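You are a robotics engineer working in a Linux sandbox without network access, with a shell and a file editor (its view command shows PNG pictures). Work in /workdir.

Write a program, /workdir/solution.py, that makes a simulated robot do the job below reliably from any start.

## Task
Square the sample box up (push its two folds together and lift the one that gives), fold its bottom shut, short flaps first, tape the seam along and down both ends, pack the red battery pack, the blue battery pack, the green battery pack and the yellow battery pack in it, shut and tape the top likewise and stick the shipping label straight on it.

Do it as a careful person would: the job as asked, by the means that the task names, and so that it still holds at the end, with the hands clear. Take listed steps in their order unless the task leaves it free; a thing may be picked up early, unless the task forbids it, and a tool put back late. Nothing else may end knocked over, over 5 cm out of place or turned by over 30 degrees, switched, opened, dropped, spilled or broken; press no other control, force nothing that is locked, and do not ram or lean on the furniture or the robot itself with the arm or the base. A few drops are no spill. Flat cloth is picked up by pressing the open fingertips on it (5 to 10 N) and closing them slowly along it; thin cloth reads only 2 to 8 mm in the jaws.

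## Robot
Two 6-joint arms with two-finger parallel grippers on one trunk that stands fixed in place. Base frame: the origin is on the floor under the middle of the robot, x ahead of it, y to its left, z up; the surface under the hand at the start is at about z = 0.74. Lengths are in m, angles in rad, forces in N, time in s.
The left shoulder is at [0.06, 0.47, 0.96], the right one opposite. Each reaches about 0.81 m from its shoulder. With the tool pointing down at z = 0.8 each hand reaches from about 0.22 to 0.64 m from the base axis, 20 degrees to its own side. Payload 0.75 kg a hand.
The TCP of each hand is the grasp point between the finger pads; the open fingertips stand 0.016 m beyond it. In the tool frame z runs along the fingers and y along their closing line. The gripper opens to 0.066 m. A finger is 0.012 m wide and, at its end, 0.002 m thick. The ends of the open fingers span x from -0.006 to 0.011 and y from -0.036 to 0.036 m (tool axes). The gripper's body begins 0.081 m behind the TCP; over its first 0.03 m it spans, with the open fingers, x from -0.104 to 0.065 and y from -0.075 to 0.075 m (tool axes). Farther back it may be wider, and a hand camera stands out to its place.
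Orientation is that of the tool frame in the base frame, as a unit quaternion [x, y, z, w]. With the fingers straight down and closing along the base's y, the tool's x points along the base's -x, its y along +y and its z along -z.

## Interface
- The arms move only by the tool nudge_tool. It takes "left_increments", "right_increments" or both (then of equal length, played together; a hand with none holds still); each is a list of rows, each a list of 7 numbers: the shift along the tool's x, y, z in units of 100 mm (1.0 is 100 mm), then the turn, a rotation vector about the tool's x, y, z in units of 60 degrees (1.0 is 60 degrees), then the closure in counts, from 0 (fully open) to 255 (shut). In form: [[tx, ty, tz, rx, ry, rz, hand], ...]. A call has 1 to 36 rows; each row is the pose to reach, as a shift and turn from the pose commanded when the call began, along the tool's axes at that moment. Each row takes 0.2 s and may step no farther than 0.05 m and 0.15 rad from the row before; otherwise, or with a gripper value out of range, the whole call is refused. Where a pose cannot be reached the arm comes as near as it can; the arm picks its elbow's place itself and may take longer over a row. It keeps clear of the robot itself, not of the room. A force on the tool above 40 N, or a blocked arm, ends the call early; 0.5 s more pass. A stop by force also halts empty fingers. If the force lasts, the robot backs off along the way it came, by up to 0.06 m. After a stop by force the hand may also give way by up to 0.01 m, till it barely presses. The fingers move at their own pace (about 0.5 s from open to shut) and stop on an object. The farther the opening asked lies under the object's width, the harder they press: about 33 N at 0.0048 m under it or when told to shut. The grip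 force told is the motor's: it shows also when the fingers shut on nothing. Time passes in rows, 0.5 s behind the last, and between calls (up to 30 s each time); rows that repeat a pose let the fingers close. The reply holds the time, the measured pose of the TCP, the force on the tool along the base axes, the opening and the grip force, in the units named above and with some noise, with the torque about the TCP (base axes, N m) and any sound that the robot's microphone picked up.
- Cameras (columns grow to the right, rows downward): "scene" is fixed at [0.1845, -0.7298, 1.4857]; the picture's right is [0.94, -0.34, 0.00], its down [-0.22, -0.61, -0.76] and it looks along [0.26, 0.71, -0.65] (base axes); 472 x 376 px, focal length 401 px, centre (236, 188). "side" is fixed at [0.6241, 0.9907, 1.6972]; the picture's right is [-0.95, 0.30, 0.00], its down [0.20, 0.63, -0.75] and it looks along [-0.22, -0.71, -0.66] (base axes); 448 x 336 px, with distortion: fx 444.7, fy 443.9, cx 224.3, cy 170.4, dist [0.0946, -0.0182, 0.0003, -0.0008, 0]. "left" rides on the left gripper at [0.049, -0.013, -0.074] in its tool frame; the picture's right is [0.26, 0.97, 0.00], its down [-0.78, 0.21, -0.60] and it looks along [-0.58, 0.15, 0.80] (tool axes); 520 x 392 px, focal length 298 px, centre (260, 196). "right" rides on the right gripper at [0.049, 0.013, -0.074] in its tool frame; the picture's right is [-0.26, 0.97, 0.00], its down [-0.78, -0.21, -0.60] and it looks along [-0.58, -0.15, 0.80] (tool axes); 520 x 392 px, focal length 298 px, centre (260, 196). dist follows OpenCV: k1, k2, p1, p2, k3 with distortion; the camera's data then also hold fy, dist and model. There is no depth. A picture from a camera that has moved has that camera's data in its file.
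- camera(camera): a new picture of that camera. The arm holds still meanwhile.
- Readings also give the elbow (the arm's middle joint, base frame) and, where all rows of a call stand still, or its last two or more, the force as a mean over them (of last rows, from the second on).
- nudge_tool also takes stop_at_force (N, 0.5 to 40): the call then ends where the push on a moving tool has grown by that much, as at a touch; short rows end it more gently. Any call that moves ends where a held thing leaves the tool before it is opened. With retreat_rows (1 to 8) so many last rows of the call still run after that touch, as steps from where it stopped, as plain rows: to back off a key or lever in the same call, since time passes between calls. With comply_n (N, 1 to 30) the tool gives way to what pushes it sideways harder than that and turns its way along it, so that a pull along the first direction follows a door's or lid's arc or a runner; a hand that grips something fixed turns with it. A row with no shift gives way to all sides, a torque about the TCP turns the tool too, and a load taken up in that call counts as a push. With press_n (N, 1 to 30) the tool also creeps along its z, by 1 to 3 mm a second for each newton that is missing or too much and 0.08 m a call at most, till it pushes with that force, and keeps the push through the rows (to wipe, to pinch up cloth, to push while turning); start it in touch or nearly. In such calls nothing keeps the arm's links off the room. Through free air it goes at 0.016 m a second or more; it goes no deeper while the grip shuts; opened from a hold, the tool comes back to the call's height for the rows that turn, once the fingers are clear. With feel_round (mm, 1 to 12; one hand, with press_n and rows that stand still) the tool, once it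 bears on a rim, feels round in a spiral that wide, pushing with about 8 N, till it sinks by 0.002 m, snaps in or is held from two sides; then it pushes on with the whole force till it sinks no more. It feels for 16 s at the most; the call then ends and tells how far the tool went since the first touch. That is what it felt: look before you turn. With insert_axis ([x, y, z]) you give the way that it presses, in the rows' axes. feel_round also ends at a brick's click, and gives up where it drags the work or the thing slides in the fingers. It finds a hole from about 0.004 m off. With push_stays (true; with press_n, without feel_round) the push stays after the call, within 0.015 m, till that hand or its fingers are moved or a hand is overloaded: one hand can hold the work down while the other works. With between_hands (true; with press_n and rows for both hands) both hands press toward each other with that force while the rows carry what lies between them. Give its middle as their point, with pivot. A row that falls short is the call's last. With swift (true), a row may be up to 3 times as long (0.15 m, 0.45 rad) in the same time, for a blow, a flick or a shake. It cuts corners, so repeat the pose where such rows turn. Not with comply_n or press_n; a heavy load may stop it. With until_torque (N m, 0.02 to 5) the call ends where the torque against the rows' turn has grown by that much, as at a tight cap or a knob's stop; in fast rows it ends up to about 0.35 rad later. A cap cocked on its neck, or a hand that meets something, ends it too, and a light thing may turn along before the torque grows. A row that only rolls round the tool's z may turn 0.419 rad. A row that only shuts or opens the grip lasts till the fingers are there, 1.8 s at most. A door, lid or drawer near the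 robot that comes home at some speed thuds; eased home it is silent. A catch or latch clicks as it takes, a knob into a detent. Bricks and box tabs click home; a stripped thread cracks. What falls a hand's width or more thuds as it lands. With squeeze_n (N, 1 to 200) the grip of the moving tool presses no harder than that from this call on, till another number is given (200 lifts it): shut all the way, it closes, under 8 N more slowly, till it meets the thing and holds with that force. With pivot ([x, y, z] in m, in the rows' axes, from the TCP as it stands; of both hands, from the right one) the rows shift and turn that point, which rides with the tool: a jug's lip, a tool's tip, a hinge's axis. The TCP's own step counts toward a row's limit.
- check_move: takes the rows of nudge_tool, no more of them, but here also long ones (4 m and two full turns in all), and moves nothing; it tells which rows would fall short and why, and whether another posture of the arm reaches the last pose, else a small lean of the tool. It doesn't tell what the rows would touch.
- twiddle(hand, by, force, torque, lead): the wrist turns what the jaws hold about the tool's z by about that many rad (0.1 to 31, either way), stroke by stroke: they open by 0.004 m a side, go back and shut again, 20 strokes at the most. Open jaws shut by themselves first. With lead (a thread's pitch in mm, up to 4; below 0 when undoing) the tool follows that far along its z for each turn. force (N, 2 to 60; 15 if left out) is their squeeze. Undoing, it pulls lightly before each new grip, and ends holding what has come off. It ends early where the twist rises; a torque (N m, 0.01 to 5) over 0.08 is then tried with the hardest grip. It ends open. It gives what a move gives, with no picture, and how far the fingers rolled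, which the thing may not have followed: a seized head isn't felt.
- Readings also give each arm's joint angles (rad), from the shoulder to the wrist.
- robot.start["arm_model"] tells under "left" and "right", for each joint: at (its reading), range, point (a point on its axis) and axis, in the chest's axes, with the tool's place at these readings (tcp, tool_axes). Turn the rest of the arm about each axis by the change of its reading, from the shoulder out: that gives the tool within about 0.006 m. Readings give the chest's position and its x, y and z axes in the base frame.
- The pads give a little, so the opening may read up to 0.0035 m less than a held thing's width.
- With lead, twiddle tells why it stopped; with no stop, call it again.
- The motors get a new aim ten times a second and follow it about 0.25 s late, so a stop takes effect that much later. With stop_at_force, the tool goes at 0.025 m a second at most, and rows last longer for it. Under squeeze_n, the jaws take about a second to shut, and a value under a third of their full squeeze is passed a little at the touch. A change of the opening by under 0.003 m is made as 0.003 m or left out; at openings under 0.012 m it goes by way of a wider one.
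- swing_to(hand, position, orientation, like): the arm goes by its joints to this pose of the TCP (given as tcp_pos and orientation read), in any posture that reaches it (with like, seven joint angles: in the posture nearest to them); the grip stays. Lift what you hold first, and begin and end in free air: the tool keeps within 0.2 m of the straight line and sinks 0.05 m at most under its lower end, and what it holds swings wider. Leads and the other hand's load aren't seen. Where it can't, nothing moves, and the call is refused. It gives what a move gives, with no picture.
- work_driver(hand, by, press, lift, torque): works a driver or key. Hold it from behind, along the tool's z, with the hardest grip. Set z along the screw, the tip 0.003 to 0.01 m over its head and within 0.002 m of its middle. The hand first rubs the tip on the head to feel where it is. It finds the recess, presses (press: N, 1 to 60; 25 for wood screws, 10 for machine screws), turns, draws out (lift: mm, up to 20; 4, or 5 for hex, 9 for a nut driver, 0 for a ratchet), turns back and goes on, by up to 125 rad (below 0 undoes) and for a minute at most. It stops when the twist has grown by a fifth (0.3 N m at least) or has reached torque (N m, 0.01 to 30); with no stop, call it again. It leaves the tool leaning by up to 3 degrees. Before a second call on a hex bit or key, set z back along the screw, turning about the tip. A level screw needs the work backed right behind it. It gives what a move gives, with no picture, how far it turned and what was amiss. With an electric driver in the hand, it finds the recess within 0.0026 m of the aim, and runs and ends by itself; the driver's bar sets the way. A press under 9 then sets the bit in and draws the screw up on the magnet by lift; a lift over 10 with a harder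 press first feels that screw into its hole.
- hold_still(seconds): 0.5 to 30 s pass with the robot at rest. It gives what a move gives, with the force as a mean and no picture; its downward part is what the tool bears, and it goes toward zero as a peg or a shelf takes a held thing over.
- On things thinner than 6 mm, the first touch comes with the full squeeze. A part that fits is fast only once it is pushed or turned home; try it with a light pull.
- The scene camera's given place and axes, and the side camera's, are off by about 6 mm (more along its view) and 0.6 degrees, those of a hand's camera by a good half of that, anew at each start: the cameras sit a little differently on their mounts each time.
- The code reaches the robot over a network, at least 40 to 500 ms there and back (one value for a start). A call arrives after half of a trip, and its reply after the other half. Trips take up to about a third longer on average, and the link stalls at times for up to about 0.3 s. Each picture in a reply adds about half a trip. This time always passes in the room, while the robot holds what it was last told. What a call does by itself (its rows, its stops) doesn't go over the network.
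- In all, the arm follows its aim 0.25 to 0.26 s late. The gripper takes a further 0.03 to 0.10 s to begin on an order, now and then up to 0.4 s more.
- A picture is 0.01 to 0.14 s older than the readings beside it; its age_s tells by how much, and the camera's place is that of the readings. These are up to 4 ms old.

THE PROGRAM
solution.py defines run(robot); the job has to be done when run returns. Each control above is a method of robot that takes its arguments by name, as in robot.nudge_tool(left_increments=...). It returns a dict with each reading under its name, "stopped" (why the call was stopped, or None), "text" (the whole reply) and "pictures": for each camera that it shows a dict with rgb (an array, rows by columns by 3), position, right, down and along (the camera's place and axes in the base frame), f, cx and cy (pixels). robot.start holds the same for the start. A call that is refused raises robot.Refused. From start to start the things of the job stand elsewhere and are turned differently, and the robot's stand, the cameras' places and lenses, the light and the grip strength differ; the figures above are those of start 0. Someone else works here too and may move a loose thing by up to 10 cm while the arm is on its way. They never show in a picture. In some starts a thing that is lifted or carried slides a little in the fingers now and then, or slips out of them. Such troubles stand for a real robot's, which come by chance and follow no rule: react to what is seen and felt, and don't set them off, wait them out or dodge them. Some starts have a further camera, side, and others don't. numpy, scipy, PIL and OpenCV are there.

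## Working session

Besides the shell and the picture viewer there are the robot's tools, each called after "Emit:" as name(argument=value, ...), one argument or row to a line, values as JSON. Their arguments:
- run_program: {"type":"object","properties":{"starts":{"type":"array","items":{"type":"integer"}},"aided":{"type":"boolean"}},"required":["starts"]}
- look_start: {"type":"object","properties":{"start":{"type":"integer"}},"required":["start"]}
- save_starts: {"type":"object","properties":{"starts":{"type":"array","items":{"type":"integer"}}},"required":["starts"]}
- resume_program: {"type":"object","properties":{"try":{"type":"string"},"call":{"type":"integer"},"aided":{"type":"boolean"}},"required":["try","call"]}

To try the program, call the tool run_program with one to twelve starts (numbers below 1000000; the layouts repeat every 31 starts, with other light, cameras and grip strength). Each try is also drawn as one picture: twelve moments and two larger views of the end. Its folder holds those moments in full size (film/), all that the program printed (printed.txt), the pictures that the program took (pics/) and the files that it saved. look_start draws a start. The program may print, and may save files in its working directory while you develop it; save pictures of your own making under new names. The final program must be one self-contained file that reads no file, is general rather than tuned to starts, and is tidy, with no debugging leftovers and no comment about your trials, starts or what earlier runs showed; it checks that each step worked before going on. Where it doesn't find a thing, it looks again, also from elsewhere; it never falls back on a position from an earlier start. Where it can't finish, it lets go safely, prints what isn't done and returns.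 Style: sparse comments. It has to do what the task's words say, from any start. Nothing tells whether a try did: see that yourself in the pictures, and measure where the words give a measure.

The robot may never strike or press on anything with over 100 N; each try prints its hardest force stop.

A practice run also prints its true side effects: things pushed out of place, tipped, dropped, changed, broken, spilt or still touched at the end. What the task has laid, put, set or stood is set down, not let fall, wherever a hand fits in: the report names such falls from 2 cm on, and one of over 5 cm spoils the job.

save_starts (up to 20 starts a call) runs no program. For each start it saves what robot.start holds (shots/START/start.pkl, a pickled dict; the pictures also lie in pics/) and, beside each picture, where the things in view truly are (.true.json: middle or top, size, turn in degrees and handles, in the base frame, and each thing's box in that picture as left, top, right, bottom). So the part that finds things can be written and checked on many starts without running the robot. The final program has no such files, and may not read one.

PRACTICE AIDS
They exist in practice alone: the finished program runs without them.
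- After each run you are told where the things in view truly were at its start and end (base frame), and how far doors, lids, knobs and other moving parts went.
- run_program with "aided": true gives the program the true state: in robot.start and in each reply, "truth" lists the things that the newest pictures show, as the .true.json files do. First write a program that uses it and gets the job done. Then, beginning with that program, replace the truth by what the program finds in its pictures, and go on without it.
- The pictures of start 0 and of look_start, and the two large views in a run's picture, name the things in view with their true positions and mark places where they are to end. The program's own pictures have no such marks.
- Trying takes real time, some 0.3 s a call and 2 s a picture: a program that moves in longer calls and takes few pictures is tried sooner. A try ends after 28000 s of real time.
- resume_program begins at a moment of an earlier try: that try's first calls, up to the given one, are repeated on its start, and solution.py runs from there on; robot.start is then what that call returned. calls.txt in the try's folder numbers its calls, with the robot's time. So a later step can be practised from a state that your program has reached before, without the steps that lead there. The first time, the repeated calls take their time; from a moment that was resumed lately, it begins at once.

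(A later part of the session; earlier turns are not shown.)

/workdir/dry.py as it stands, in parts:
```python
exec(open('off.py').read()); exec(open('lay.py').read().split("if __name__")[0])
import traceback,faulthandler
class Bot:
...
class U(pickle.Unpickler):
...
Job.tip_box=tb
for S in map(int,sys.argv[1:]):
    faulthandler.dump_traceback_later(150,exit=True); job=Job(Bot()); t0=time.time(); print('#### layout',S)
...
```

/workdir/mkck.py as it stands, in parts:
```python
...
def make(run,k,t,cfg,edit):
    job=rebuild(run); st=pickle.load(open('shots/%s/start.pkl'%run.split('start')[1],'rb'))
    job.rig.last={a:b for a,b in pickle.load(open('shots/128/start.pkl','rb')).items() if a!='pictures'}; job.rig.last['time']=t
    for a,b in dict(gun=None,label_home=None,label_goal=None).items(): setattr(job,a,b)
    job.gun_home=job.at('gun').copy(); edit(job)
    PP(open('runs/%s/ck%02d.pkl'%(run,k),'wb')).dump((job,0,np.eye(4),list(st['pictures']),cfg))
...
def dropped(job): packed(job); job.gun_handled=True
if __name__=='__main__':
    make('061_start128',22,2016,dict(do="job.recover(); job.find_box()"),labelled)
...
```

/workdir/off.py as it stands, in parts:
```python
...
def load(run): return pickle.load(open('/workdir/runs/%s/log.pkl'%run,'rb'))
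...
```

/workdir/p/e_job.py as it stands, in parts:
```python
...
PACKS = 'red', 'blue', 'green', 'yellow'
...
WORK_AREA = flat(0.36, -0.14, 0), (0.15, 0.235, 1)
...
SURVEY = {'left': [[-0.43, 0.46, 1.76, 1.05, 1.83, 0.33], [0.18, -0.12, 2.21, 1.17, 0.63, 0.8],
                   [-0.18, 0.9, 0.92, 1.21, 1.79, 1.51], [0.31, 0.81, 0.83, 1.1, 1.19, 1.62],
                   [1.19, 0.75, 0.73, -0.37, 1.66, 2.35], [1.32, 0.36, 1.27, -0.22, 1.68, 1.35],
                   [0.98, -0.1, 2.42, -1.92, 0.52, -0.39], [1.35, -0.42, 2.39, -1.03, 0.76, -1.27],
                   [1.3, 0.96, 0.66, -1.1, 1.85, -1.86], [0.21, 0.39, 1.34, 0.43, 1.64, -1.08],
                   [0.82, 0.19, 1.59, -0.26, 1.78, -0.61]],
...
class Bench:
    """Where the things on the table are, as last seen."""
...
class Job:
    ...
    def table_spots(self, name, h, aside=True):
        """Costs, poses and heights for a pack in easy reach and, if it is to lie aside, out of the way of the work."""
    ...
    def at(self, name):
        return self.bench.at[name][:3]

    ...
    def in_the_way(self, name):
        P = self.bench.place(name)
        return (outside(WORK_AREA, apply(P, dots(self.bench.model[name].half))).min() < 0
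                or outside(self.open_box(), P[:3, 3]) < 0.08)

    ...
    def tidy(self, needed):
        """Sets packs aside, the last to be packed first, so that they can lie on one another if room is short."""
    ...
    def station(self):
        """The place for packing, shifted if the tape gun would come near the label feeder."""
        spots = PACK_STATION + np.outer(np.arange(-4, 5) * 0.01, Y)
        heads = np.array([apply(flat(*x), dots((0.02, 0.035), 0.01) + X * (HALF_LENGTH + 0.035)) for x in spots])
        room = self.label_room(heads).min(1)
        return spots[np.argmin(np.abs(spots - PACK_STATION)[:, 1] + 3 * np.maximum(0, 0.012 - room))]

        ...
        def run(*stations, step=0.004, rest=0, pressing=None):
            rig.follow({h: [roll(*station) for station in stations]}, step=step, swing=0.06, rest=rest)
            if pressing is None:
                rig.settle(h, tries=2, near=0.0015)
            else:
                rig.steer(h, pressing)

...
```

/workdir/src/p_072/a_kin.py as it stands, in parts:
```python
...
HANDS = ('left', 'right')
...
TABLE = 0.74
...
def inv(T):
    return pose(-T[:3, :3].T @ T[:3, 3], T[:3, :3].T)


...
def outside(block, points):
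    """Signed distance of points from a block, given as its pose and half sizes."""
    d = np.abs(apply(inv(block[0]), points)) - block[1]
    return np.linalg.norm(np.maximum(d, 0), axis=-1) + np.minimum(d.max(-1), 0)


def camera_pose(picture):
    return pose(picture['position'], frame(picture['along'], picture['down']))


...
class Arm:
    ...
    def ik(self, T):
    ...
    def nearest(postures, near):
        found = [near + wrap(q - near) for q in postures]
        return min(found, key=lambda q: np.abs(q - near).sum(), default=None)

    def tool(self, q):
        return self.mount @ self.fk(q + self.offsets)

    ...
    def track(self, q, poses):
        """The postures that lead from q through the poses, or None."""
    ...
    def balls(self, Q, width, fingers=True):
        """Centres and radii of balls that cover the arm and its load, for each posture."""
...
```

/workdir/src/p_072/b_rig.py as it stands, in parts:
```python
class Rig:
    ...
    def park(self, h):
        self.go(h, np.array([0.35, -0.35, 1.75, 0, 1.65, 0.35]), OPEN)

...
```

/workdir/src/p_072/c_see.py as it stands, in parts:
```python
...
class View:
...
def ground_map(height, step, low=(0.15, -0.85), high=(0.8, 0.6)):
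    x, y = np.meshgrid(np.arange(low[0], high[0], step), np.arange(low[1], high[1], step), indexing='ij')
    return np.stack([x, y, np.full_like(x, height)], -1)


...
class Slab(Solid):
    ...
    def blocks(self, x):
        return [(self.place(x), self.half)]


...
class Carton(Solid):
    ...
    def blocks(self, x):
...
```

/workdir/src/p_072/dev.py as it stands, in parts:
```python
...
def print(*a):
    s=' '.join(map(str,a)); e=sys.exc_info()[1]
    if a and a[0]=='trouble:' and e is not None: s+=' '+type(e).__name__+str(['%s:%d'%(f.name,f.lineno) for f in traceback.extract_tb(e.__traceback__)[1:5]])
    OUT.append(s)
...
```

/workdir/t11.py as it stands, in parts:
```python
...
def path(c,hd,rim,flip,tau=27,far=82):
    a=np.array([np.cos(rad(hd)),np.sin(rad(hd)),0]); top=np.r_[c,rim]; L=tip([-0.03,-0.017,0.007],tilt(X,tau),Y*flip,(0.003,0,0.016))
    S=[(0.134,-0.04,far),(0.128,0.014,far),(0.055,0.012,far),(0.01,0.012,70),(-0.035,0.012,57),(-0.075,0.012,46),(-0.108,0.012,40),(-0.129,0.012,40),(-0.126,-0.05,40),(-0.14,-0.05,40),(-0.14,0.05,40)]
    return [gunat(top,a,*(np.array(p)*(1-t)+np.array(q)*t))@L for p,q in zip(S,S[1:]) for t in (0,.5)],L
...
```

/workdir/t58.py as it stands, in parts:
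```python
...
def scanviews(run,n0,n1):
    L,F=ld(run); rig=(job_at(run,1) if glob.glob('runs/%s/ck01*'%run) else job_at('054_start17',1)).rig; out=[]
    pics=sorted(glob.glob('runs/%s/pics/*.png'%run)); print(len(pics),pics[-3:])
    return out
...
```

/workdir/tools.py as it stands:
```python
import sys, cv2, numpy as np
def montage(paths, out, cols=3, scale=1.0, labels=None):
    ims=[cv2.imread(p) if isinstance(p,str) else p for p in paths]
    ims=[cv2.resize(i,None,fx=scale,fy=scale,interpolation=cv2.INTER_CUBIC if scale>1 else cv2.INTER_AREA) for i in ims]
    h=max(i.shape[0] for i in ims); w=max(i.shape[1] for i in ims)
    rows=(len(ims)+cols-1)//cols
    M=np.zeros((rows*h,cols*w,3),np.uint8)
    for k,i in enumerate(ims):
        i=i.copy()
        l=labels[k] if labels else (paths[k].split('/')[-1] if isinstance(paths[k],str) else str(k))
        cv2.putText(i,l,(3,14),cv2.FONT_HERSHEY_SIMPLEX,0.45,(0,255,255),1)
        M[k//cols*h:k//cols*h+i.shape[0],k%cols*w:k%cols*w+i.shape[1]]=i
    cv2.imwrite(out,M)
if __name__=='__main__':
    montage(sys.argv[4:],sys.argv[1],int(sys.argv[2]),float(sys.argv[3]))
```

```bash
cd /workdir; P=runs/072_start313/pics; ls $P | grep png | sort -n | tail -n +26 | head -12 | tr '\n' ' '; awk '$1>=66 && $1<=100 {printf "%s:%s%s ", $1, $2, substr($4,1,1)}' runs/072_start313/calls.txt; cat off.py | head -20; python3 tools.py v/a.png 4 0.6 $(ls $P/*.png | sort -t/ -k4 -n | tail -n +27 | head -4) runs/072_start313/film/0[4-7]*.png
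```

```text
086_right.png 092_left.png 095_left.png 112_left.png 116_right.png 119_left.png 123_left.png 138_left.png 141_right.png 145_left.png 148_left.png 163_left.png 66:120.2c 67:123.7n 68:124.9n 69:125.0c 70:127.3n 71:160.7n 72:161.9n 73:162.0c 74:167.9n 75:169.1n 76:169.2c 77:172.0n 78:176.9n 79:177.7n 80:179.9n 81:181.9n 82:184.2n 83:188.8n 84:189.7s 85:190.9n 86:191.8n 87:192.6n 88:196.4n 89:197.7n 90:197.8c 91:201.9n 92:203.1n 93:203.2c 94:208.2n 95:209.4n 96:209.5c 97:215.3n 98:216.6n 99:216.7c 100:223.6n import pickle,sys,glob,time,os
for f in sorted(glob.glob('/workdir/p/[a-h]_*.py')): exec(compile(open(f).read(),f,'exec'))
np.set_printoptions(suppress=True,linewidth=200,precision=4)
def load(run): return pickle.load(open('/workdir/runs/%s/log.pkl'%run,'rb'))
def campose(p):
    u,_,vt=np.linalg.svd(np.column_stack([p['right'],p['down'],p['along']])); return pose(p['position'],u@vt)
def tcp(r,h): return pose(r[h+'_tcp_pos'],Rot.from_quat(r[h+'_orientation']).as_matrix())
def draw(view,pts,scale=1,col=(0,255,0),im=None):
    im=cv2.resize(view.rgb[...,::-1],None,fx=scale,fy=scale,interpolation=cv2.INTER_CUBIC) if im is None else im
    for u in (view.project(pts)+0.5)*scale-0.5:
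        if np.abs(u).max()<5000: cv2.circle(im,tuple((u*16).astype(int)),10,col,-1,cv2.LINE_AA,4)
    return im
def grid(ims,cols,name='v/a.png'):
    h=max(i.shape[0] for i in ims); w=max(i.shape[1] for i in ims); ims=[np.pad(i,((0,h-i.shape[0]),(0,w-i.shape[1]),(0,0))) for i in ims]
    ims+=[ims[0]*0]*(-len(ims)%cols); cv2.imwrite('/workdir/'+name,np.vstack([np.hstack(ims[i:i+cols]) for i in range(0,len(ims),cols)]))
def survey(run):
    st,L=load(run); arms={h:Arm(h) for h in HANDS}
    for h in HANDS: arms[h].eye=inv(tcp(st,h))@campose(st['pictures'][h])
    shots=[(e['args']['camera'],e['q'][e['args']['camera']],View(e['reply']['pictures'][e['args']['camera']],None)) for e in L if e['call']=='camera' and e['args']['camera'] in HANDS][:22]
    Q=[arms[h].nearest(arms[h].ik(campose(e['reply']['pictures'][h])@inv(arms[h].eye)),e['q'][h]) for e in L if e['call']=='camera' for h in [e['args']['camera']] if h in HANDS][:22]
```

```bash
cd /workdir; cat > rp.py <<'E'
# offline replay of the survey of a final-build run:  job=replay('072_start313')
src=open('dry.py').read().split("for S in map(int")[0]
exec(open('off.py').read()); _survey=Bench.survey; _find=Bench.find
exec(src.replace("exec(open('off.py').read());",""))
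import json
def pic(f):
    p=json.load(open(f.replace('.png','.json'))); p['rgb']=cv2.imread(f)[...,::-1].copy(); return p
def pics(run): return sorted([f for f in glob.glob('runs/%s/pics/*.png'%run) if '/000_' not in f],key=lambda f:int(f.split('/')[-1].split('_')[0]))
def view_of(rig,f,near=None):
    h=f.split('_')[-1][:-4]; arm=rig.arm[h]; p=pic(f); Q=arm.ik(camera_pose(p)@inv(rig.lens[h]))
    q=arm.nearest(Q,near if near is not None else np.array([0.7,0.3,1.5,0,1,0.3])); v=View(p,arm.tool(q)@arm.eye); v.free*=arm.free; return h,q,v
def replay(run):
    if os.path.exists('/tmp/%s.pkl'%run): return U(open('/tmp/%s.pkl'%run,'rb')).load()
    b=Bot(); b.start=pickle.load(open('shots/%s/start.pkl'%run.split('start')[1],'rb')); job=Job(b); rig=job.rig
    def scan(self):
        F=pics(run)[:22]; out=[]
        for f,q0 in zip(F,SURVEY['left']+SURVEY['right']):
            h,q,v=view_of(rig,f,np.array(q0)); out.append((h,q,v))
        return out
    Bench.scan=scan; _survey(job.bench)
    for h in HANDS: rig.park(h)
    rig.robot=None; rig.last={}; pickle.dump(job,open('/tmp/%s.pkl'%run,'wb')); return job
NOTE=[]
if __name__=='__main__' and len(sys.argv)>1 and sys.argv[0]=='rp.py':
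    job=replay(sys.argv[1])
    for n,x in job.bench.at.items(): print(n,(x*[1000,1000,57.3,1000,*[57.3]*(len(x)-4)]).round()[:4])
    for h in HANDS: print(h,np.degrees(job.rig.arm[h].offsets).round(1),(job.rig.arm[h].mount[:3,3]*1000).round())
    cv2.imwrite('v/bare%s.png'%sys.argv[1][-3:],np.clip(job.bench.bare*6000,0,255).astype(np.uint8))
E
(python3 rp.py 072_start313 > /tmp/o313 2>&1 &  python3 rp.py 072_start320 > /tmp/o320 2>&1; wait); cut -c1-200 /tmp/o313 /tmp/o320
```

```text
Traceback (most recent call last):
  File "/workdir/rp.py", line 4, in <module>
    exec(src.replace("exec(open('off.py').read());",""))
    ~~~~^^^^^^^^^^^^^^^^^^^^^^^^^^^^^^^^^^^^^^^^^^^^^^^^
  File "<string>", line 1
    exec(open('lay.py').read().split("if __name__")[0])
IndentationError: unexpected indent
Traceback (most recent call last):
  File "/workdir/rp.py", line 4, in <module>
    exec(src.replace("exec(open('off.py').read());",""))
    ~~~~^^^^^^^^^^^^^^^^^^^^^^^^^^^^^^^^^^^^^^^^^^^^^^^^
  File "<string>", line 1
    exec(open('lay.py').read().split("if __name__")[0])
IndentationError: unexpected indent
```

View /workdir/v/a.png

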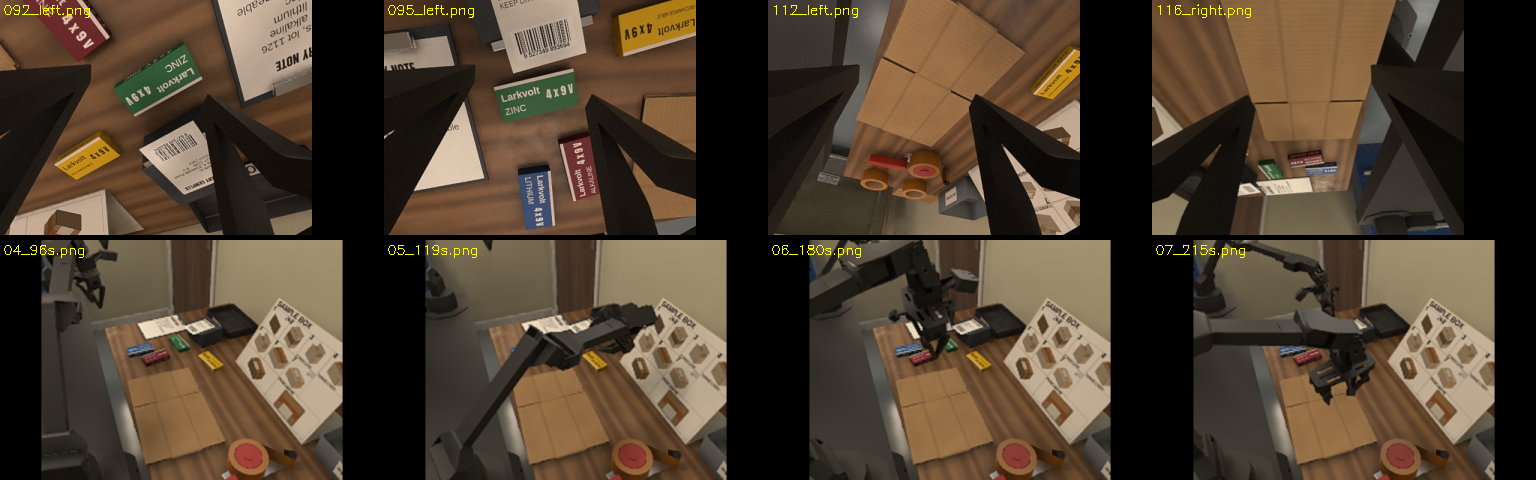

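```bash
cd /workdir; sed -i "s/exec(open('off.py').read());\",\"\"))/exec(open('off.py').read()); \",\"\"))/" rp.py; (python3 rp.py 072_start313 > /tmp/o313 2>&1 &  python3 rp.py 072_start320 > /tmp/o320 2>&1; wait); cut -c1-200 /tmp/o313 /tmp/o320; grep -n "class Label" -A40 p/c_see.py
```

```text
box [ 367. -239.  -94.    0.]
gun [ 458. -532.    9.   -0.]
label [619.  97.   9.   0.]
red [397.  42.   9.  -0.]
blue [351. 118.  -1.  -0.]
green [523.  99. -83.  -0.]
yellow [596. -70. -81.   0.]
left [-0.1 -0.  -0.3  1.5 -0.7 -0.8] [ 2. -0. -0.]
right [-0.1 -0.3 -0.2  1.1 -1.2 -3.1] [-3.  1.  0.]
box [ 488. -340. -112.    2.]
gun [ 451. -653.    6.   -0.]
label [595. -54.  13.  -0.]
red [314. -59.  -1.  -0.]
blue [289. 108.  86.   0.]
green [468. -74.   0.  -0.]
yellow [410.  43.   4.  -0.]
left [-0.  -0.  -0.2  1.5  0.3  0.6] [-7.  0.  1.]
right [-0.1  0.1 -0.2  2.7  3.3 -1.1] [11. -1.  0.]
288:class Label(Slab):
289-    """The label on its feeder, with its near end overhanging."""
290-    twist, enough, play = rad(50), 0.68, 0.014
291-
292-    def __init__(self, height=0.075):
293-        super().__init__('white', (0.114, 0.076, 0.0005), height)
294-
295-    def likeness(self, views, x):
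296-        """A larger sheet is white beyond its edges, too."""
297-        around = dots(self.half + 0.008, 0.008)
298-        white = shaded(views, 'white', apply(self.place(x), around[(np.abs(around) > self.half + 0.007).any(1)]))
299-        return super().likeness(views, x) * np.interp(white.sum() / (len(white) + 1), [0.25, 0.45], [1, 0])
300-
301-    def bulk(self, x):
302-        return self.blocks(x) + [(flat(*x[:3]) @ pose([0.026, 0, 0.0375]), (0.059, 0.06, 0.0375))]
303-
304-
305-class LeaningLabel(Label):
306-    """The label tipped over the near edge of its feeder. Further parameter: its slope."""
307-    spread = np.array([0.01, 0.01, 0.1, 0.01, 0.15])
308-    bulk = Solid.bulk
309-
310-    def __init__(self, on_feeder):
311-        super().__init__()
312-        self.edge = flat(*on_feeder[:3], TABLE + self.height) @ pose(-0.033 * X)
313-
314-    def place(self, x):
315-        return super().place(x) @ pose([0, 0, 0], turn(Y, -x[4]))
316-
317-    def fit(self, views, x, span):
318-        guesses = [(self.edge @ pose([0, 0, 0], turn(Y, -slope)) @ pose(-d * X), slope)
319-                   for slope, d in product(rad([30, 42, 54, 66, 78]), (0.005, 0.015, 0.025))]
320-        fits = [self.refine(views, np.r_[plan(T), T[2, 3] - self.edge[2, 3], slope]) for T, slope in guesses]
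321-        return max(((x, score * (x[4] > 0.35)) for x, score in fits), key=lambda fit: fit[1])
322-
323-
324-class Carton(Solid):
325-    """The box on its side, on its end or upright. Further parameters: the skew, and the angles of the flaps at one
326-    end, inward from straight: the long ones at +y and -y, the short ones at +x and -x."""
327-    LONG, WIDE, BOARD, FLAP = 0.11, 0.075, 0.0036, 0.075
328-    RIM, LOW_RIM = 0.0455, 0.0418
```

```bash
cd /workdir; sed -n 1143,1228p p/e_job.py
```

```text
            self.rub_label(*self.over_label(self.bench.place('label'), HANDS))
        else:
            self.lay_label()
        if not self.find_label():
            raise Trouble('the label is not on the box')
        if abs(wrap(self.at('label')[2] - self.at('box')[2], np.pi / 2)) > rad(10):
            print('the label is not straight')

    def find_label(self):
        """Tells whether it is on the box."""
        x = self.bench.at['label']
        guesses = [(self.bench.model['label'], x)]
        if self.label_goal is not None:
            guesses += [(Label(), self.label_home), (LeaningLabel(self.label_home), np.r_[self.label_home, 1]),
                        (Label(self.label_goal[2, 3] - TABLE), np.r_[plan(self.label_goal), 0])]
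        self.bench.find('label', *guesses, hands=[self.nearer(x[:3] * [1, 1, 0])])
        return np.hypot(*(self.at('label') - self.at('box'))[:2]) < 0.11

    def take_label(self):
        """Gives the hand, and its ways to lay the label and to leave it."""
        rig, bench = self.rig, self.bench
        for _ in range(3):
            self.find_label()
            option, q = self.easiest(self.label_paths(), ['label', 'feeder'])
            if not option:
                raise Trouble('the label is out of reach')
            if self.approach('label', option, q):
                break
        else:
            raise Trouble('the label is not where it was seen')
        h, path, _, goal = option
        rig.jaws(h, 150)
        for share in (0.25, 0.45, 0.7, 1):
            rig.follow({h: blend(path[1], path[2], share)}, step=0.004)
            rig.settle(h, tries=2, near=0.0025)
        rig.jaws(h, SHUT)
        if self.label_goal is None:
            self.label_home, rig.blocks['feeder'] = bench.at['label'], rig.blocks['label'][1:]
        self.label_goal = goal
        rig.follow({h: path[3:8]}, step=0.008)
        bench.note('label', Label(goal[2, 3] - TABLE), np.r_[plan(goal), 0])
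        rig.settle(h)
        return h, path[8:12], path[12:]

    def lay_label(self):
        rig, (h, lay, away) = self.rig, self.take_label()
        rig.follow({h: lay}, step=0.005)
        rig.settle(h, tries=1)
        other, dab = self.over_label(self.label_goal, [OTHER[h]])
        self.press_label(other, dab, 0.04, 0)
        self.press_label(other, dab, 0.004, 0, stay=True)
        rig.jaws(h, 215)
        rig.follow({h: away}, step=0.005)
        rig.follow({other: [dab(0.004, 0, 0), dab(0.004, 0, 0.012), dab(0.035, 0, 0.02)]})
        rig.park(h)
        self.rub_label(other, dab)

    def over_label(self, L, hands):
        """Brings shut fingers over the label at L; gives the hand, and its pose for a place on the label."""
        def dab(h, k, slant, d, y, z):
            return L @ tip([d, y, z], lean(-SIDE[h] * Y, slant), k * X)

        options = [(way[0], [dab(*way, 0.035, 0, 0.06)] + [dab(*way, *p, 0) for p in RUBBED], way[2] / 30, way)
                   for way in product(hands, (1, -1), (15, 30, 45))]
        option, q = self.easiest(options, ['box', 'label'])
        if not option:
            raise Trouble('the label is out of reach')
        self.rig.go(option[0], q, SHUT)
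        return option[0], partial(dab, *option[3])

    def press_label(self, h, dab, d, y, stay=False):
        self.rig.follow({h: [dab(d, y, 0.012), dab(d, y, 0), (dab(d, y, 0), -7 * Z)]}, step=0.008, rest=1)
        if not stay:
            self.rig.follow({h: [dab(d, y, 0), dab(d, y, 0.012)]})

    def rub_label(self, h, dab):
        for d, y in RUBBED:
            self.press_label(h, dab, d, y)
        self.rig.follow({h: dab(0.035, 0, 0.07)})
        self.rig.park(h)

    def steps(self):
        def closing(end):
            return [('fold the short %s flaps' % end, self.fold_short_flaps),
                    *[('turn the box for taping', self.slide_box, TAPE_STATION)] * (end == 'bottom'),
                    ('fold the long %s flaps' % end, self.fold_long_flaps), ('tape the ' + end, self.tape),
```

```bash
cd /workdir; cat > t85.py <<'E'
exec(open('rp.py').read().split("if __name__=='__main__'")[0])
job=replay('072_start313'); rig=job.rig
def ap(self,name,option,q):
    h,path=option[:2]; arm=rig.arm[h]; print(name,h,'cost',option[2],option[3:] if len(option)==4 else option[-1],sys._getframe(1).f_code.co_name)
    Q=arm.track(q,path)
    for T,qq in list(zip(path,Q))[:4]:
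        c,r=arm.balls(qq,0.066); d=[(outside(b,c[0])-r) for b in rig.blocks['label']]
        print(T[:3,3].round(3),'z',T[:3,2].round(2),'y',T[:3,1].round(2),'x',T[:3,0].round(2),qq.round(2),[(int(e.argmin()),round(e.min()*1000)) for e in d])
    raise SystemExit
Job.approach=ap
job.tidy(job.in_the_way)
E
python3 t85.py | cut -c1-220; cat > t86.py <<'E'
exec(open('rp.py').read().split("if __name__=='__main__'")[0])
job=replay('072_start320'); rig=job.rig
print([n for n in PACKS if job.in_the_way(n)], job.station())
for n in PACKS: print(n,[len(job.table_spots(n,h)) for h in HANDS],[len(job.table_spots(n,h,False)) for h in HANDS])
G=ground_map(TABLE,0.005); im=cv2.cvtColor(np.clip(job.bench.bare*6000,0,255).astype(np.uint8),cv2.COLOR_GRAY2BGR)
for n in rig.blocks:
    if n in job.bench.at:
        for b in rig.blocks[n]: im[outside(b,G+0.01*Z)<0]=(0,0,255) if n in PACKS else (0,160,0)
im[np.abs(outside(WORK_AREA,G))<0.003]=(255,0,0)
print(G[0,0],G[-1,-1]); cv2.imwrite('v/a.png',cv2.resize(im,None,fx=2.5,fy=2.5,interpolation=0))
E
python3 t86.py | cut -c1-200; python3 tools.py v/b.png 2 1 v/a.png runs/072_start320/film/00_0s.png
```

```text
green left cost 3.185603694415515 [ 0.34    0.22   -1.5708] carry
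[0.52  0.122 0.839] z [ 0.08 -0.64 -0.77] y [0.99 0.12 0.  ] x [-0.09  0.76 -0.64] [ 0.47  0.7   1.43  0.83  0.8  -1.52] [(0, 8), (0, 23)]
[0.52  0.122 0.794] z [ 0.08 -0.64 -0.77] y [0.99 0.12 0.  ] x [-0.09  0.76 -0.64] [ 0.47  0.79  1.43  0.9   0.74 -1.63] [(1, 2), (2, 0)]
[0.52  0.122 0.759] z [ 0.08 -0.64 -0.77] y [0.99 0.12 0.  ] x [-0.09  0.76 -0.64] [ 0.47  0.86  1.42  0.96  0.71 -1.71] [(2, 18), (2, -4)]
[0.52  0.122 0.859] z [ 0.08 -0.64 -0.77] y [0.99 0.12 0.  ] x [-0.09  0.76 -0.64] [ 0.47  0.66  1.42  0.79  0.83 -1.48] [(0, 28), (0, 37)]
['red', 'blue', 'green', 'yellow'] [0.365  0.015  0.0349]
red [0, 0] [112, 1211]
blue [0, 0] [343, 726]
green [0, 0] [9, 757]
yellow [0, 0] [85, 702]
[ 0.15 -0.85  0.74] [0.795 0.595 0.74 ]
```

```bash
cd /workdir; wc -l p/*.py; sed -n 1,200p p/e_job.py
```

```text
   251 p/a_kin.py
   265 p/b_rig.py
   494 p/c_see.py
   128 p/d_cal.py
    35 p/dense.py
   178 p/dev.py
  1237 p/e_job.py
    32 p/x1.py
    19 p/x2.py
    15 p/z_run.py
  2654 total


# ---------------------------------------------------------------- the job

PACKS = 'red', 'blue', 'green', 'yellow'
FLAT_STATION = np.array([0.375, -0.125, rad(-90)])
FOLD_STATION = np.array([0.365, -0.045, rad(90)])
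TAPE_STATION = np.array([0.362, -0.04, 0])
PACK_STATION = np.array([0.365, -0.015, rad(2)])
WORK_AREA = flat(0.36, -0.14, 0), (0.15, 0.235, 1)
HALF_LENGTH, HALF_WIDTH = Carton.LONG + Carton.BOARD, Carton.WIDE + Carton.BOARD
RUBBED = (-0.025, 0), (-0.046, 0), (-0.046, 0.025), (-0.046, -0.025), (0.045, -0.025), (0.045, 0.025), (0.02, 0)
SURVEY = {'left': [[-0.43, 0.46, 1.76, 1.05, 1.83, 0.33], [0.18, -0.12, 2.21, 1.17, 0.63, 0.8],
                   [-0.18, 0.9, 0.92, 1.21, 1.79, 1.51], [0.31, 0.81, 0.83, 1.1, 1.19, 1.62],
                   [1.19, 0.75, 0.73, -0.37, 1.66, 2.35], [1.32, 0.36, 1.27, -0.22, 1.68, 1.35],
                   [0.98, -0.1, 2.42, -1.92, 0.52, -0.39], [1.35, -0.42, 2.39, -1.03, 0.76, -1.27],
                   [1.3, 0.96, 0.66, -1.1, 1.85, -1.86], [0.21, 0.39, 1.34, 0.43, 1.64, -1.08],
                   [0.82, 0.19, 1.59, -0.26, 1.78, -0.61]],
          'right': [[0.54, -0.13, 2.4, 1.71, 0.45, -0.16], [0.04, 0.83, 0.81, 1.1, 1.87, 0.85],
                    [0.13, -0.11, 2.15, 0.74, 0.37, 2.58], [1.29, 0.08, 2.03, -0.75, 0.35, 2.57],
                    [0.34, 0.98, 0.52, 0.77, 1.58, 2.57], [1.33, 0.7, 0.57, -0.18, 1.93, 1.05],
                    [1.07, -0.03, 2.41, -1.97, 0.47, -0.27], [1.17, 0.98, 0.53, -0.93, 1.8, -1.09],
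                    [0.99, 0.46, 1.28, -0.41, 1.92, -1.16], [0.27, 0.87, 0.76, 0.77, 1.8, -0.22],
                    [-0.09, 0.01, 1.77, 0.11, 1.45, 0.69]]}


def swept(points, stations):
    """Where points of a thing come to as it slides through the stations."""
    return np.vstack([apply(flat(*x), points) for a, b in zip(stations, stations[1:]) for x in np.linspace(a, b, 7)[1:]])


class Bench:
    """Where the things on the table are, as last seen."""

    def __init__(self, rig):
        self.rig, self.model, self.at = rig, {}, {}

    def note(self, name, model, x):
        self.model[name], self.at[name] = model, np.array(x, float)
        self.rig.blocks[name] = model.bulk(self.at[name])

    def place(self, name):
        return self.model[name].place(self.at[name])

    def scan(self):
        rig, shots = self.rig, []
        for h in HANDS:
            rig.park(h)
        for h in HANDS:
            for q in np.array(SURVEY[h]):
                if rig.room(h, q)[0] > 0:
                    rig.go(h, q)
                    view, q = rig.shoot(h)
                    shots.append((h, q, view))
            rig.park(h)
        return shots

    def survey(self):
        rig, shots = self.rig, self.scan()
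        calibrate(rig.arm, shots)
        views = [view for *_, view in shots]
        things = {'box': (FlatCarton(), np.r_[FLAT_STATION, FlatCarton.REST]), 'gun': (Gun(), [0.45, -0.55, 0, 0]),
                  'label': (Label(), [0.6, 0.1, 0, 0]), **{name: (Pack(name), [0.45, 0.1, 0, 0]) for name in PACKS}}
        fits = {name: model.fit(views, np.array(x, float), 0.45) for name, (model, x) in things.items()}
        heights = [snap(views, things[name][0], x, np.r_[0.01, 0.01, 0.1, 0.02, [0.002] * (len(x) - 4)],
                        (10, 7, 5, 3, 2, 2))[0][[0, 1, 3]] for name, (x, _) in fits.items()]
        self.level(np.array(heights), views)
        for name, (x, _) in fits.items():
            self.note(name, things[name][0], things[name][0].refine(views, x * (np.arange(len(x)) != 3))[0])
        grid, wood, seen = top_view(views, 'brown', TABLE, 0.005)
        bare = (wood > 0.6) & seen
        for name in ('box',) + PACKS:
            bare |= outside(rig.blocks[name][0], grid) < 0.012
        self.bare = cv2.distanceTransform(cv2.morphologyEx(bare.astype(np.uint8), cv2.MORPH_CLOSE, np.ones((3, 3))),
                                          cv2.DIST_L2, 5) * 0.005
        rig.floor = 0.79

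    def level(self, heights, views):
        """Corrects the calibration so that the things lie on a level table at its height."""
        A = np.c_[np.ones(len(heights)), heights[:, 0] - 0.45, heights[:, 1]]
        z, sx, sy = least_squares(lambda p: np.r_[(A @ p - heights[:, 2]) / 0.001, p / [0.02, 0.015, 0.015]],
                                  np.zeros(3), loss='soft_l1').x
        M = inv(up(about(np.array([0.45, 0, TABLE]), turn([sy, -sx, 0], 1)), z))
        for arm in self.rig.arm.values():
            arm.mount = M @ arm.mount
        for view in views:
            view.place = M @ view.place

    def find(self, name, *guesses, hands=HANDS):
        """Looks at a thing, from new places if need be; guesses are (model, parameters). Tells which one holds."""
        guesses = [(model, x * (np.arange(len(x)) != 3)) for model, x in guesses or [(self.model[name], self.at[name])]]
        self.rig.blocks[name] = [block for model, x in guesses for block in model.bulk(x)]
        aim, enough, stray = guesses[0], guesses[0][0].enough, guesses[0][0].stray
        for attempt in range(4):
            views = [view for *_, view in self.scan()] if attempt == 2 else self.watch(*aim, hands, attempt % 3)
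            fits = [(*model.fit(views, x, 0.01), k) for k, (model, x) in enumerate(guesses)]
            x, score, k = max(fits, key=lambda fit: fit[1])
            if score < enough + 0.2:
                fits = [(*guesses[i][0].fit(views, guesses[i][1], stray if attempt < 2 else 0.6), i)
                        for i in {0, 1 % len(guesses), k, len(guesses) - 1}]
                x, score, k = max([(x, score + 0.07 * (score > enough), k)] + fits, key=lambda fit: fit[1])
            if score > enough:
                self.note(name, guesses[k][0], x)
                return k
            if score > 0.6 * enough:
                aim = guesses[k][0], x
        raise Trouble('the %s is not to be seen' % name)

    def watch(self, model, x, hands, attempt):
        """A view for each of the hands from its side, by the other hand if it cannot get there."""
        target, far, views = model.place(x)[:3, 3], (0.24 if isinstance(model, Slab) else 0.37) + 0.04 * attempt, []
        for h, k in zip(hands, (1, -1)):
            way = lean([0.55 + k * (0.5 - attempt), -SIDE[h], 0], 35) if len(hands) > 1 or attempt else None
            if hands == [h, h]:
                way = lean([k, (0.6 * attempt - 0.3) * SIDE[h], 0], 16)
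                if isinstance(model, Gun):
                    way = lean(k * turn(Z, x[2] + 0.6 * attempt) @ Y, 30)
            try:
                views.append(self.rig.look(h, target, way, far))
            except Trouble:
                self.rig.park(h)
                views.append(self.rig.look(OTHER[h], target, way, far))
        return views

    def unmoved(self, name, h):
        """A last look from just over the thing."""
        view = self.rig.shoot(h)[0]
        model, before = self.model[name], self.at[name]
        x, share = snap([view], model, before, model.spread * 0.3, (12, 8, 5, 3, 3))
        return share * model.likeness([view], x) > model.glimpse and np.hypot(*(x - before)[:2]) < model.play

    def room(self, points, skip=(), blocks=()):
        """How far points on the table are from the things."""
        blocks = list(blocks) + [block for name in self.model if name not in skip for block in self.rig.blocks[name]]
        return np.min([np.min([outside(block, points + Z * z) for z in (0.01, 0.075)], 0) for block in blocks], 0)

    def bareness(self, points):
        """How far points on the table are from its edges and from the things that are no part of the job."""
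        return sample(self.bare, ((points - ground_map(TABLE, 0.005)[0, 0]) / 0.005)[..., 1::-1])

    def crowding(self, name, points):
        return np.maximum(0, 0.015 - np.minimum(self.room(points, [name]), self.bareness(points))).mean()


class Job:
    def __init__(self, robot):
        self.rig = Rig(robot)
        self.bench = Bench(self.rig)
        self.packed, self.expected, self.berth = [], [], None
        self.gun, self.gun_home, self.gun_rest, self.gun_handled = None, None, None, False
        self.label_home, self.label_goal = None, None

    def attempt(self, action, *args):
        for count in range(6):
            try:
                if count and 'box' in self.bench.at:
                    self.find_box()
                    if self.berth is not None:
                        self.slide_box(self.berth)
                return action(*args)
            except (Trouble, ValueError, ArithmeticError, IndexError, cv2.error) as trouble:
                print('trouble:', trouble)
                self.recover()
        raise Trouble('all attempts have failed')

    def recover(self):
        """Sets down what is held and takes the hands away."""
        for h in HANDS:
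            self.rig.arm[h].point = TIP
            with suppress(Trouble):
                self.lift(h)
        for h in HANDS * 2:
            with suppress(Trouble):
                if h == 'right' and self.gun is not None:
                    self.return_gun()
                self.rig.park(h)

    def lift(self, h):
        rig = self.rig
        for rise in (0.1, 0.05, 0.02):
            q = rig.arm[h].moved(rig.goal[h], rise * unit(Z - 0.5 * rig.aim(h)[:3, 2] * [1, 1, 0]))
            if rig.arm[h].margin(q) > 0:
                return rig.sweep(h, q, step=0.015)

    # ------------------------------------------------------------ packs

    def nearer(self, point):
        return min(HANDS, key=lambda h: np.linalg.norm(point - self.rig.arm[h].base))

    def find_pack(self, name):
        """It may also lie higher or lower than was thought. Should it stand on edge, it is laid down."""
        bench = self.bench
        for _ in range(4):
            heights = [bench.model[name].height] + [Pack.THICK * k for k in (1, 2, 3)]
            models = [Pack(name, z) for k, z in enumerate(heights) if k == 0 or abs(z - heights[0]) > 0.01]
            k = bench.find(name, *[(model, bench.at[name]) for model in models + [PackOnEdge(name)]],
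                           hands=[self.nearer(bench.place(name)[:3, 3])] * 2)
            if k < len(models):
                return
            self.lay_down(name, Pack(name), flat(*self.at(name)), Pack.THICK / 2, 0.023, (55, 38), 110)
```

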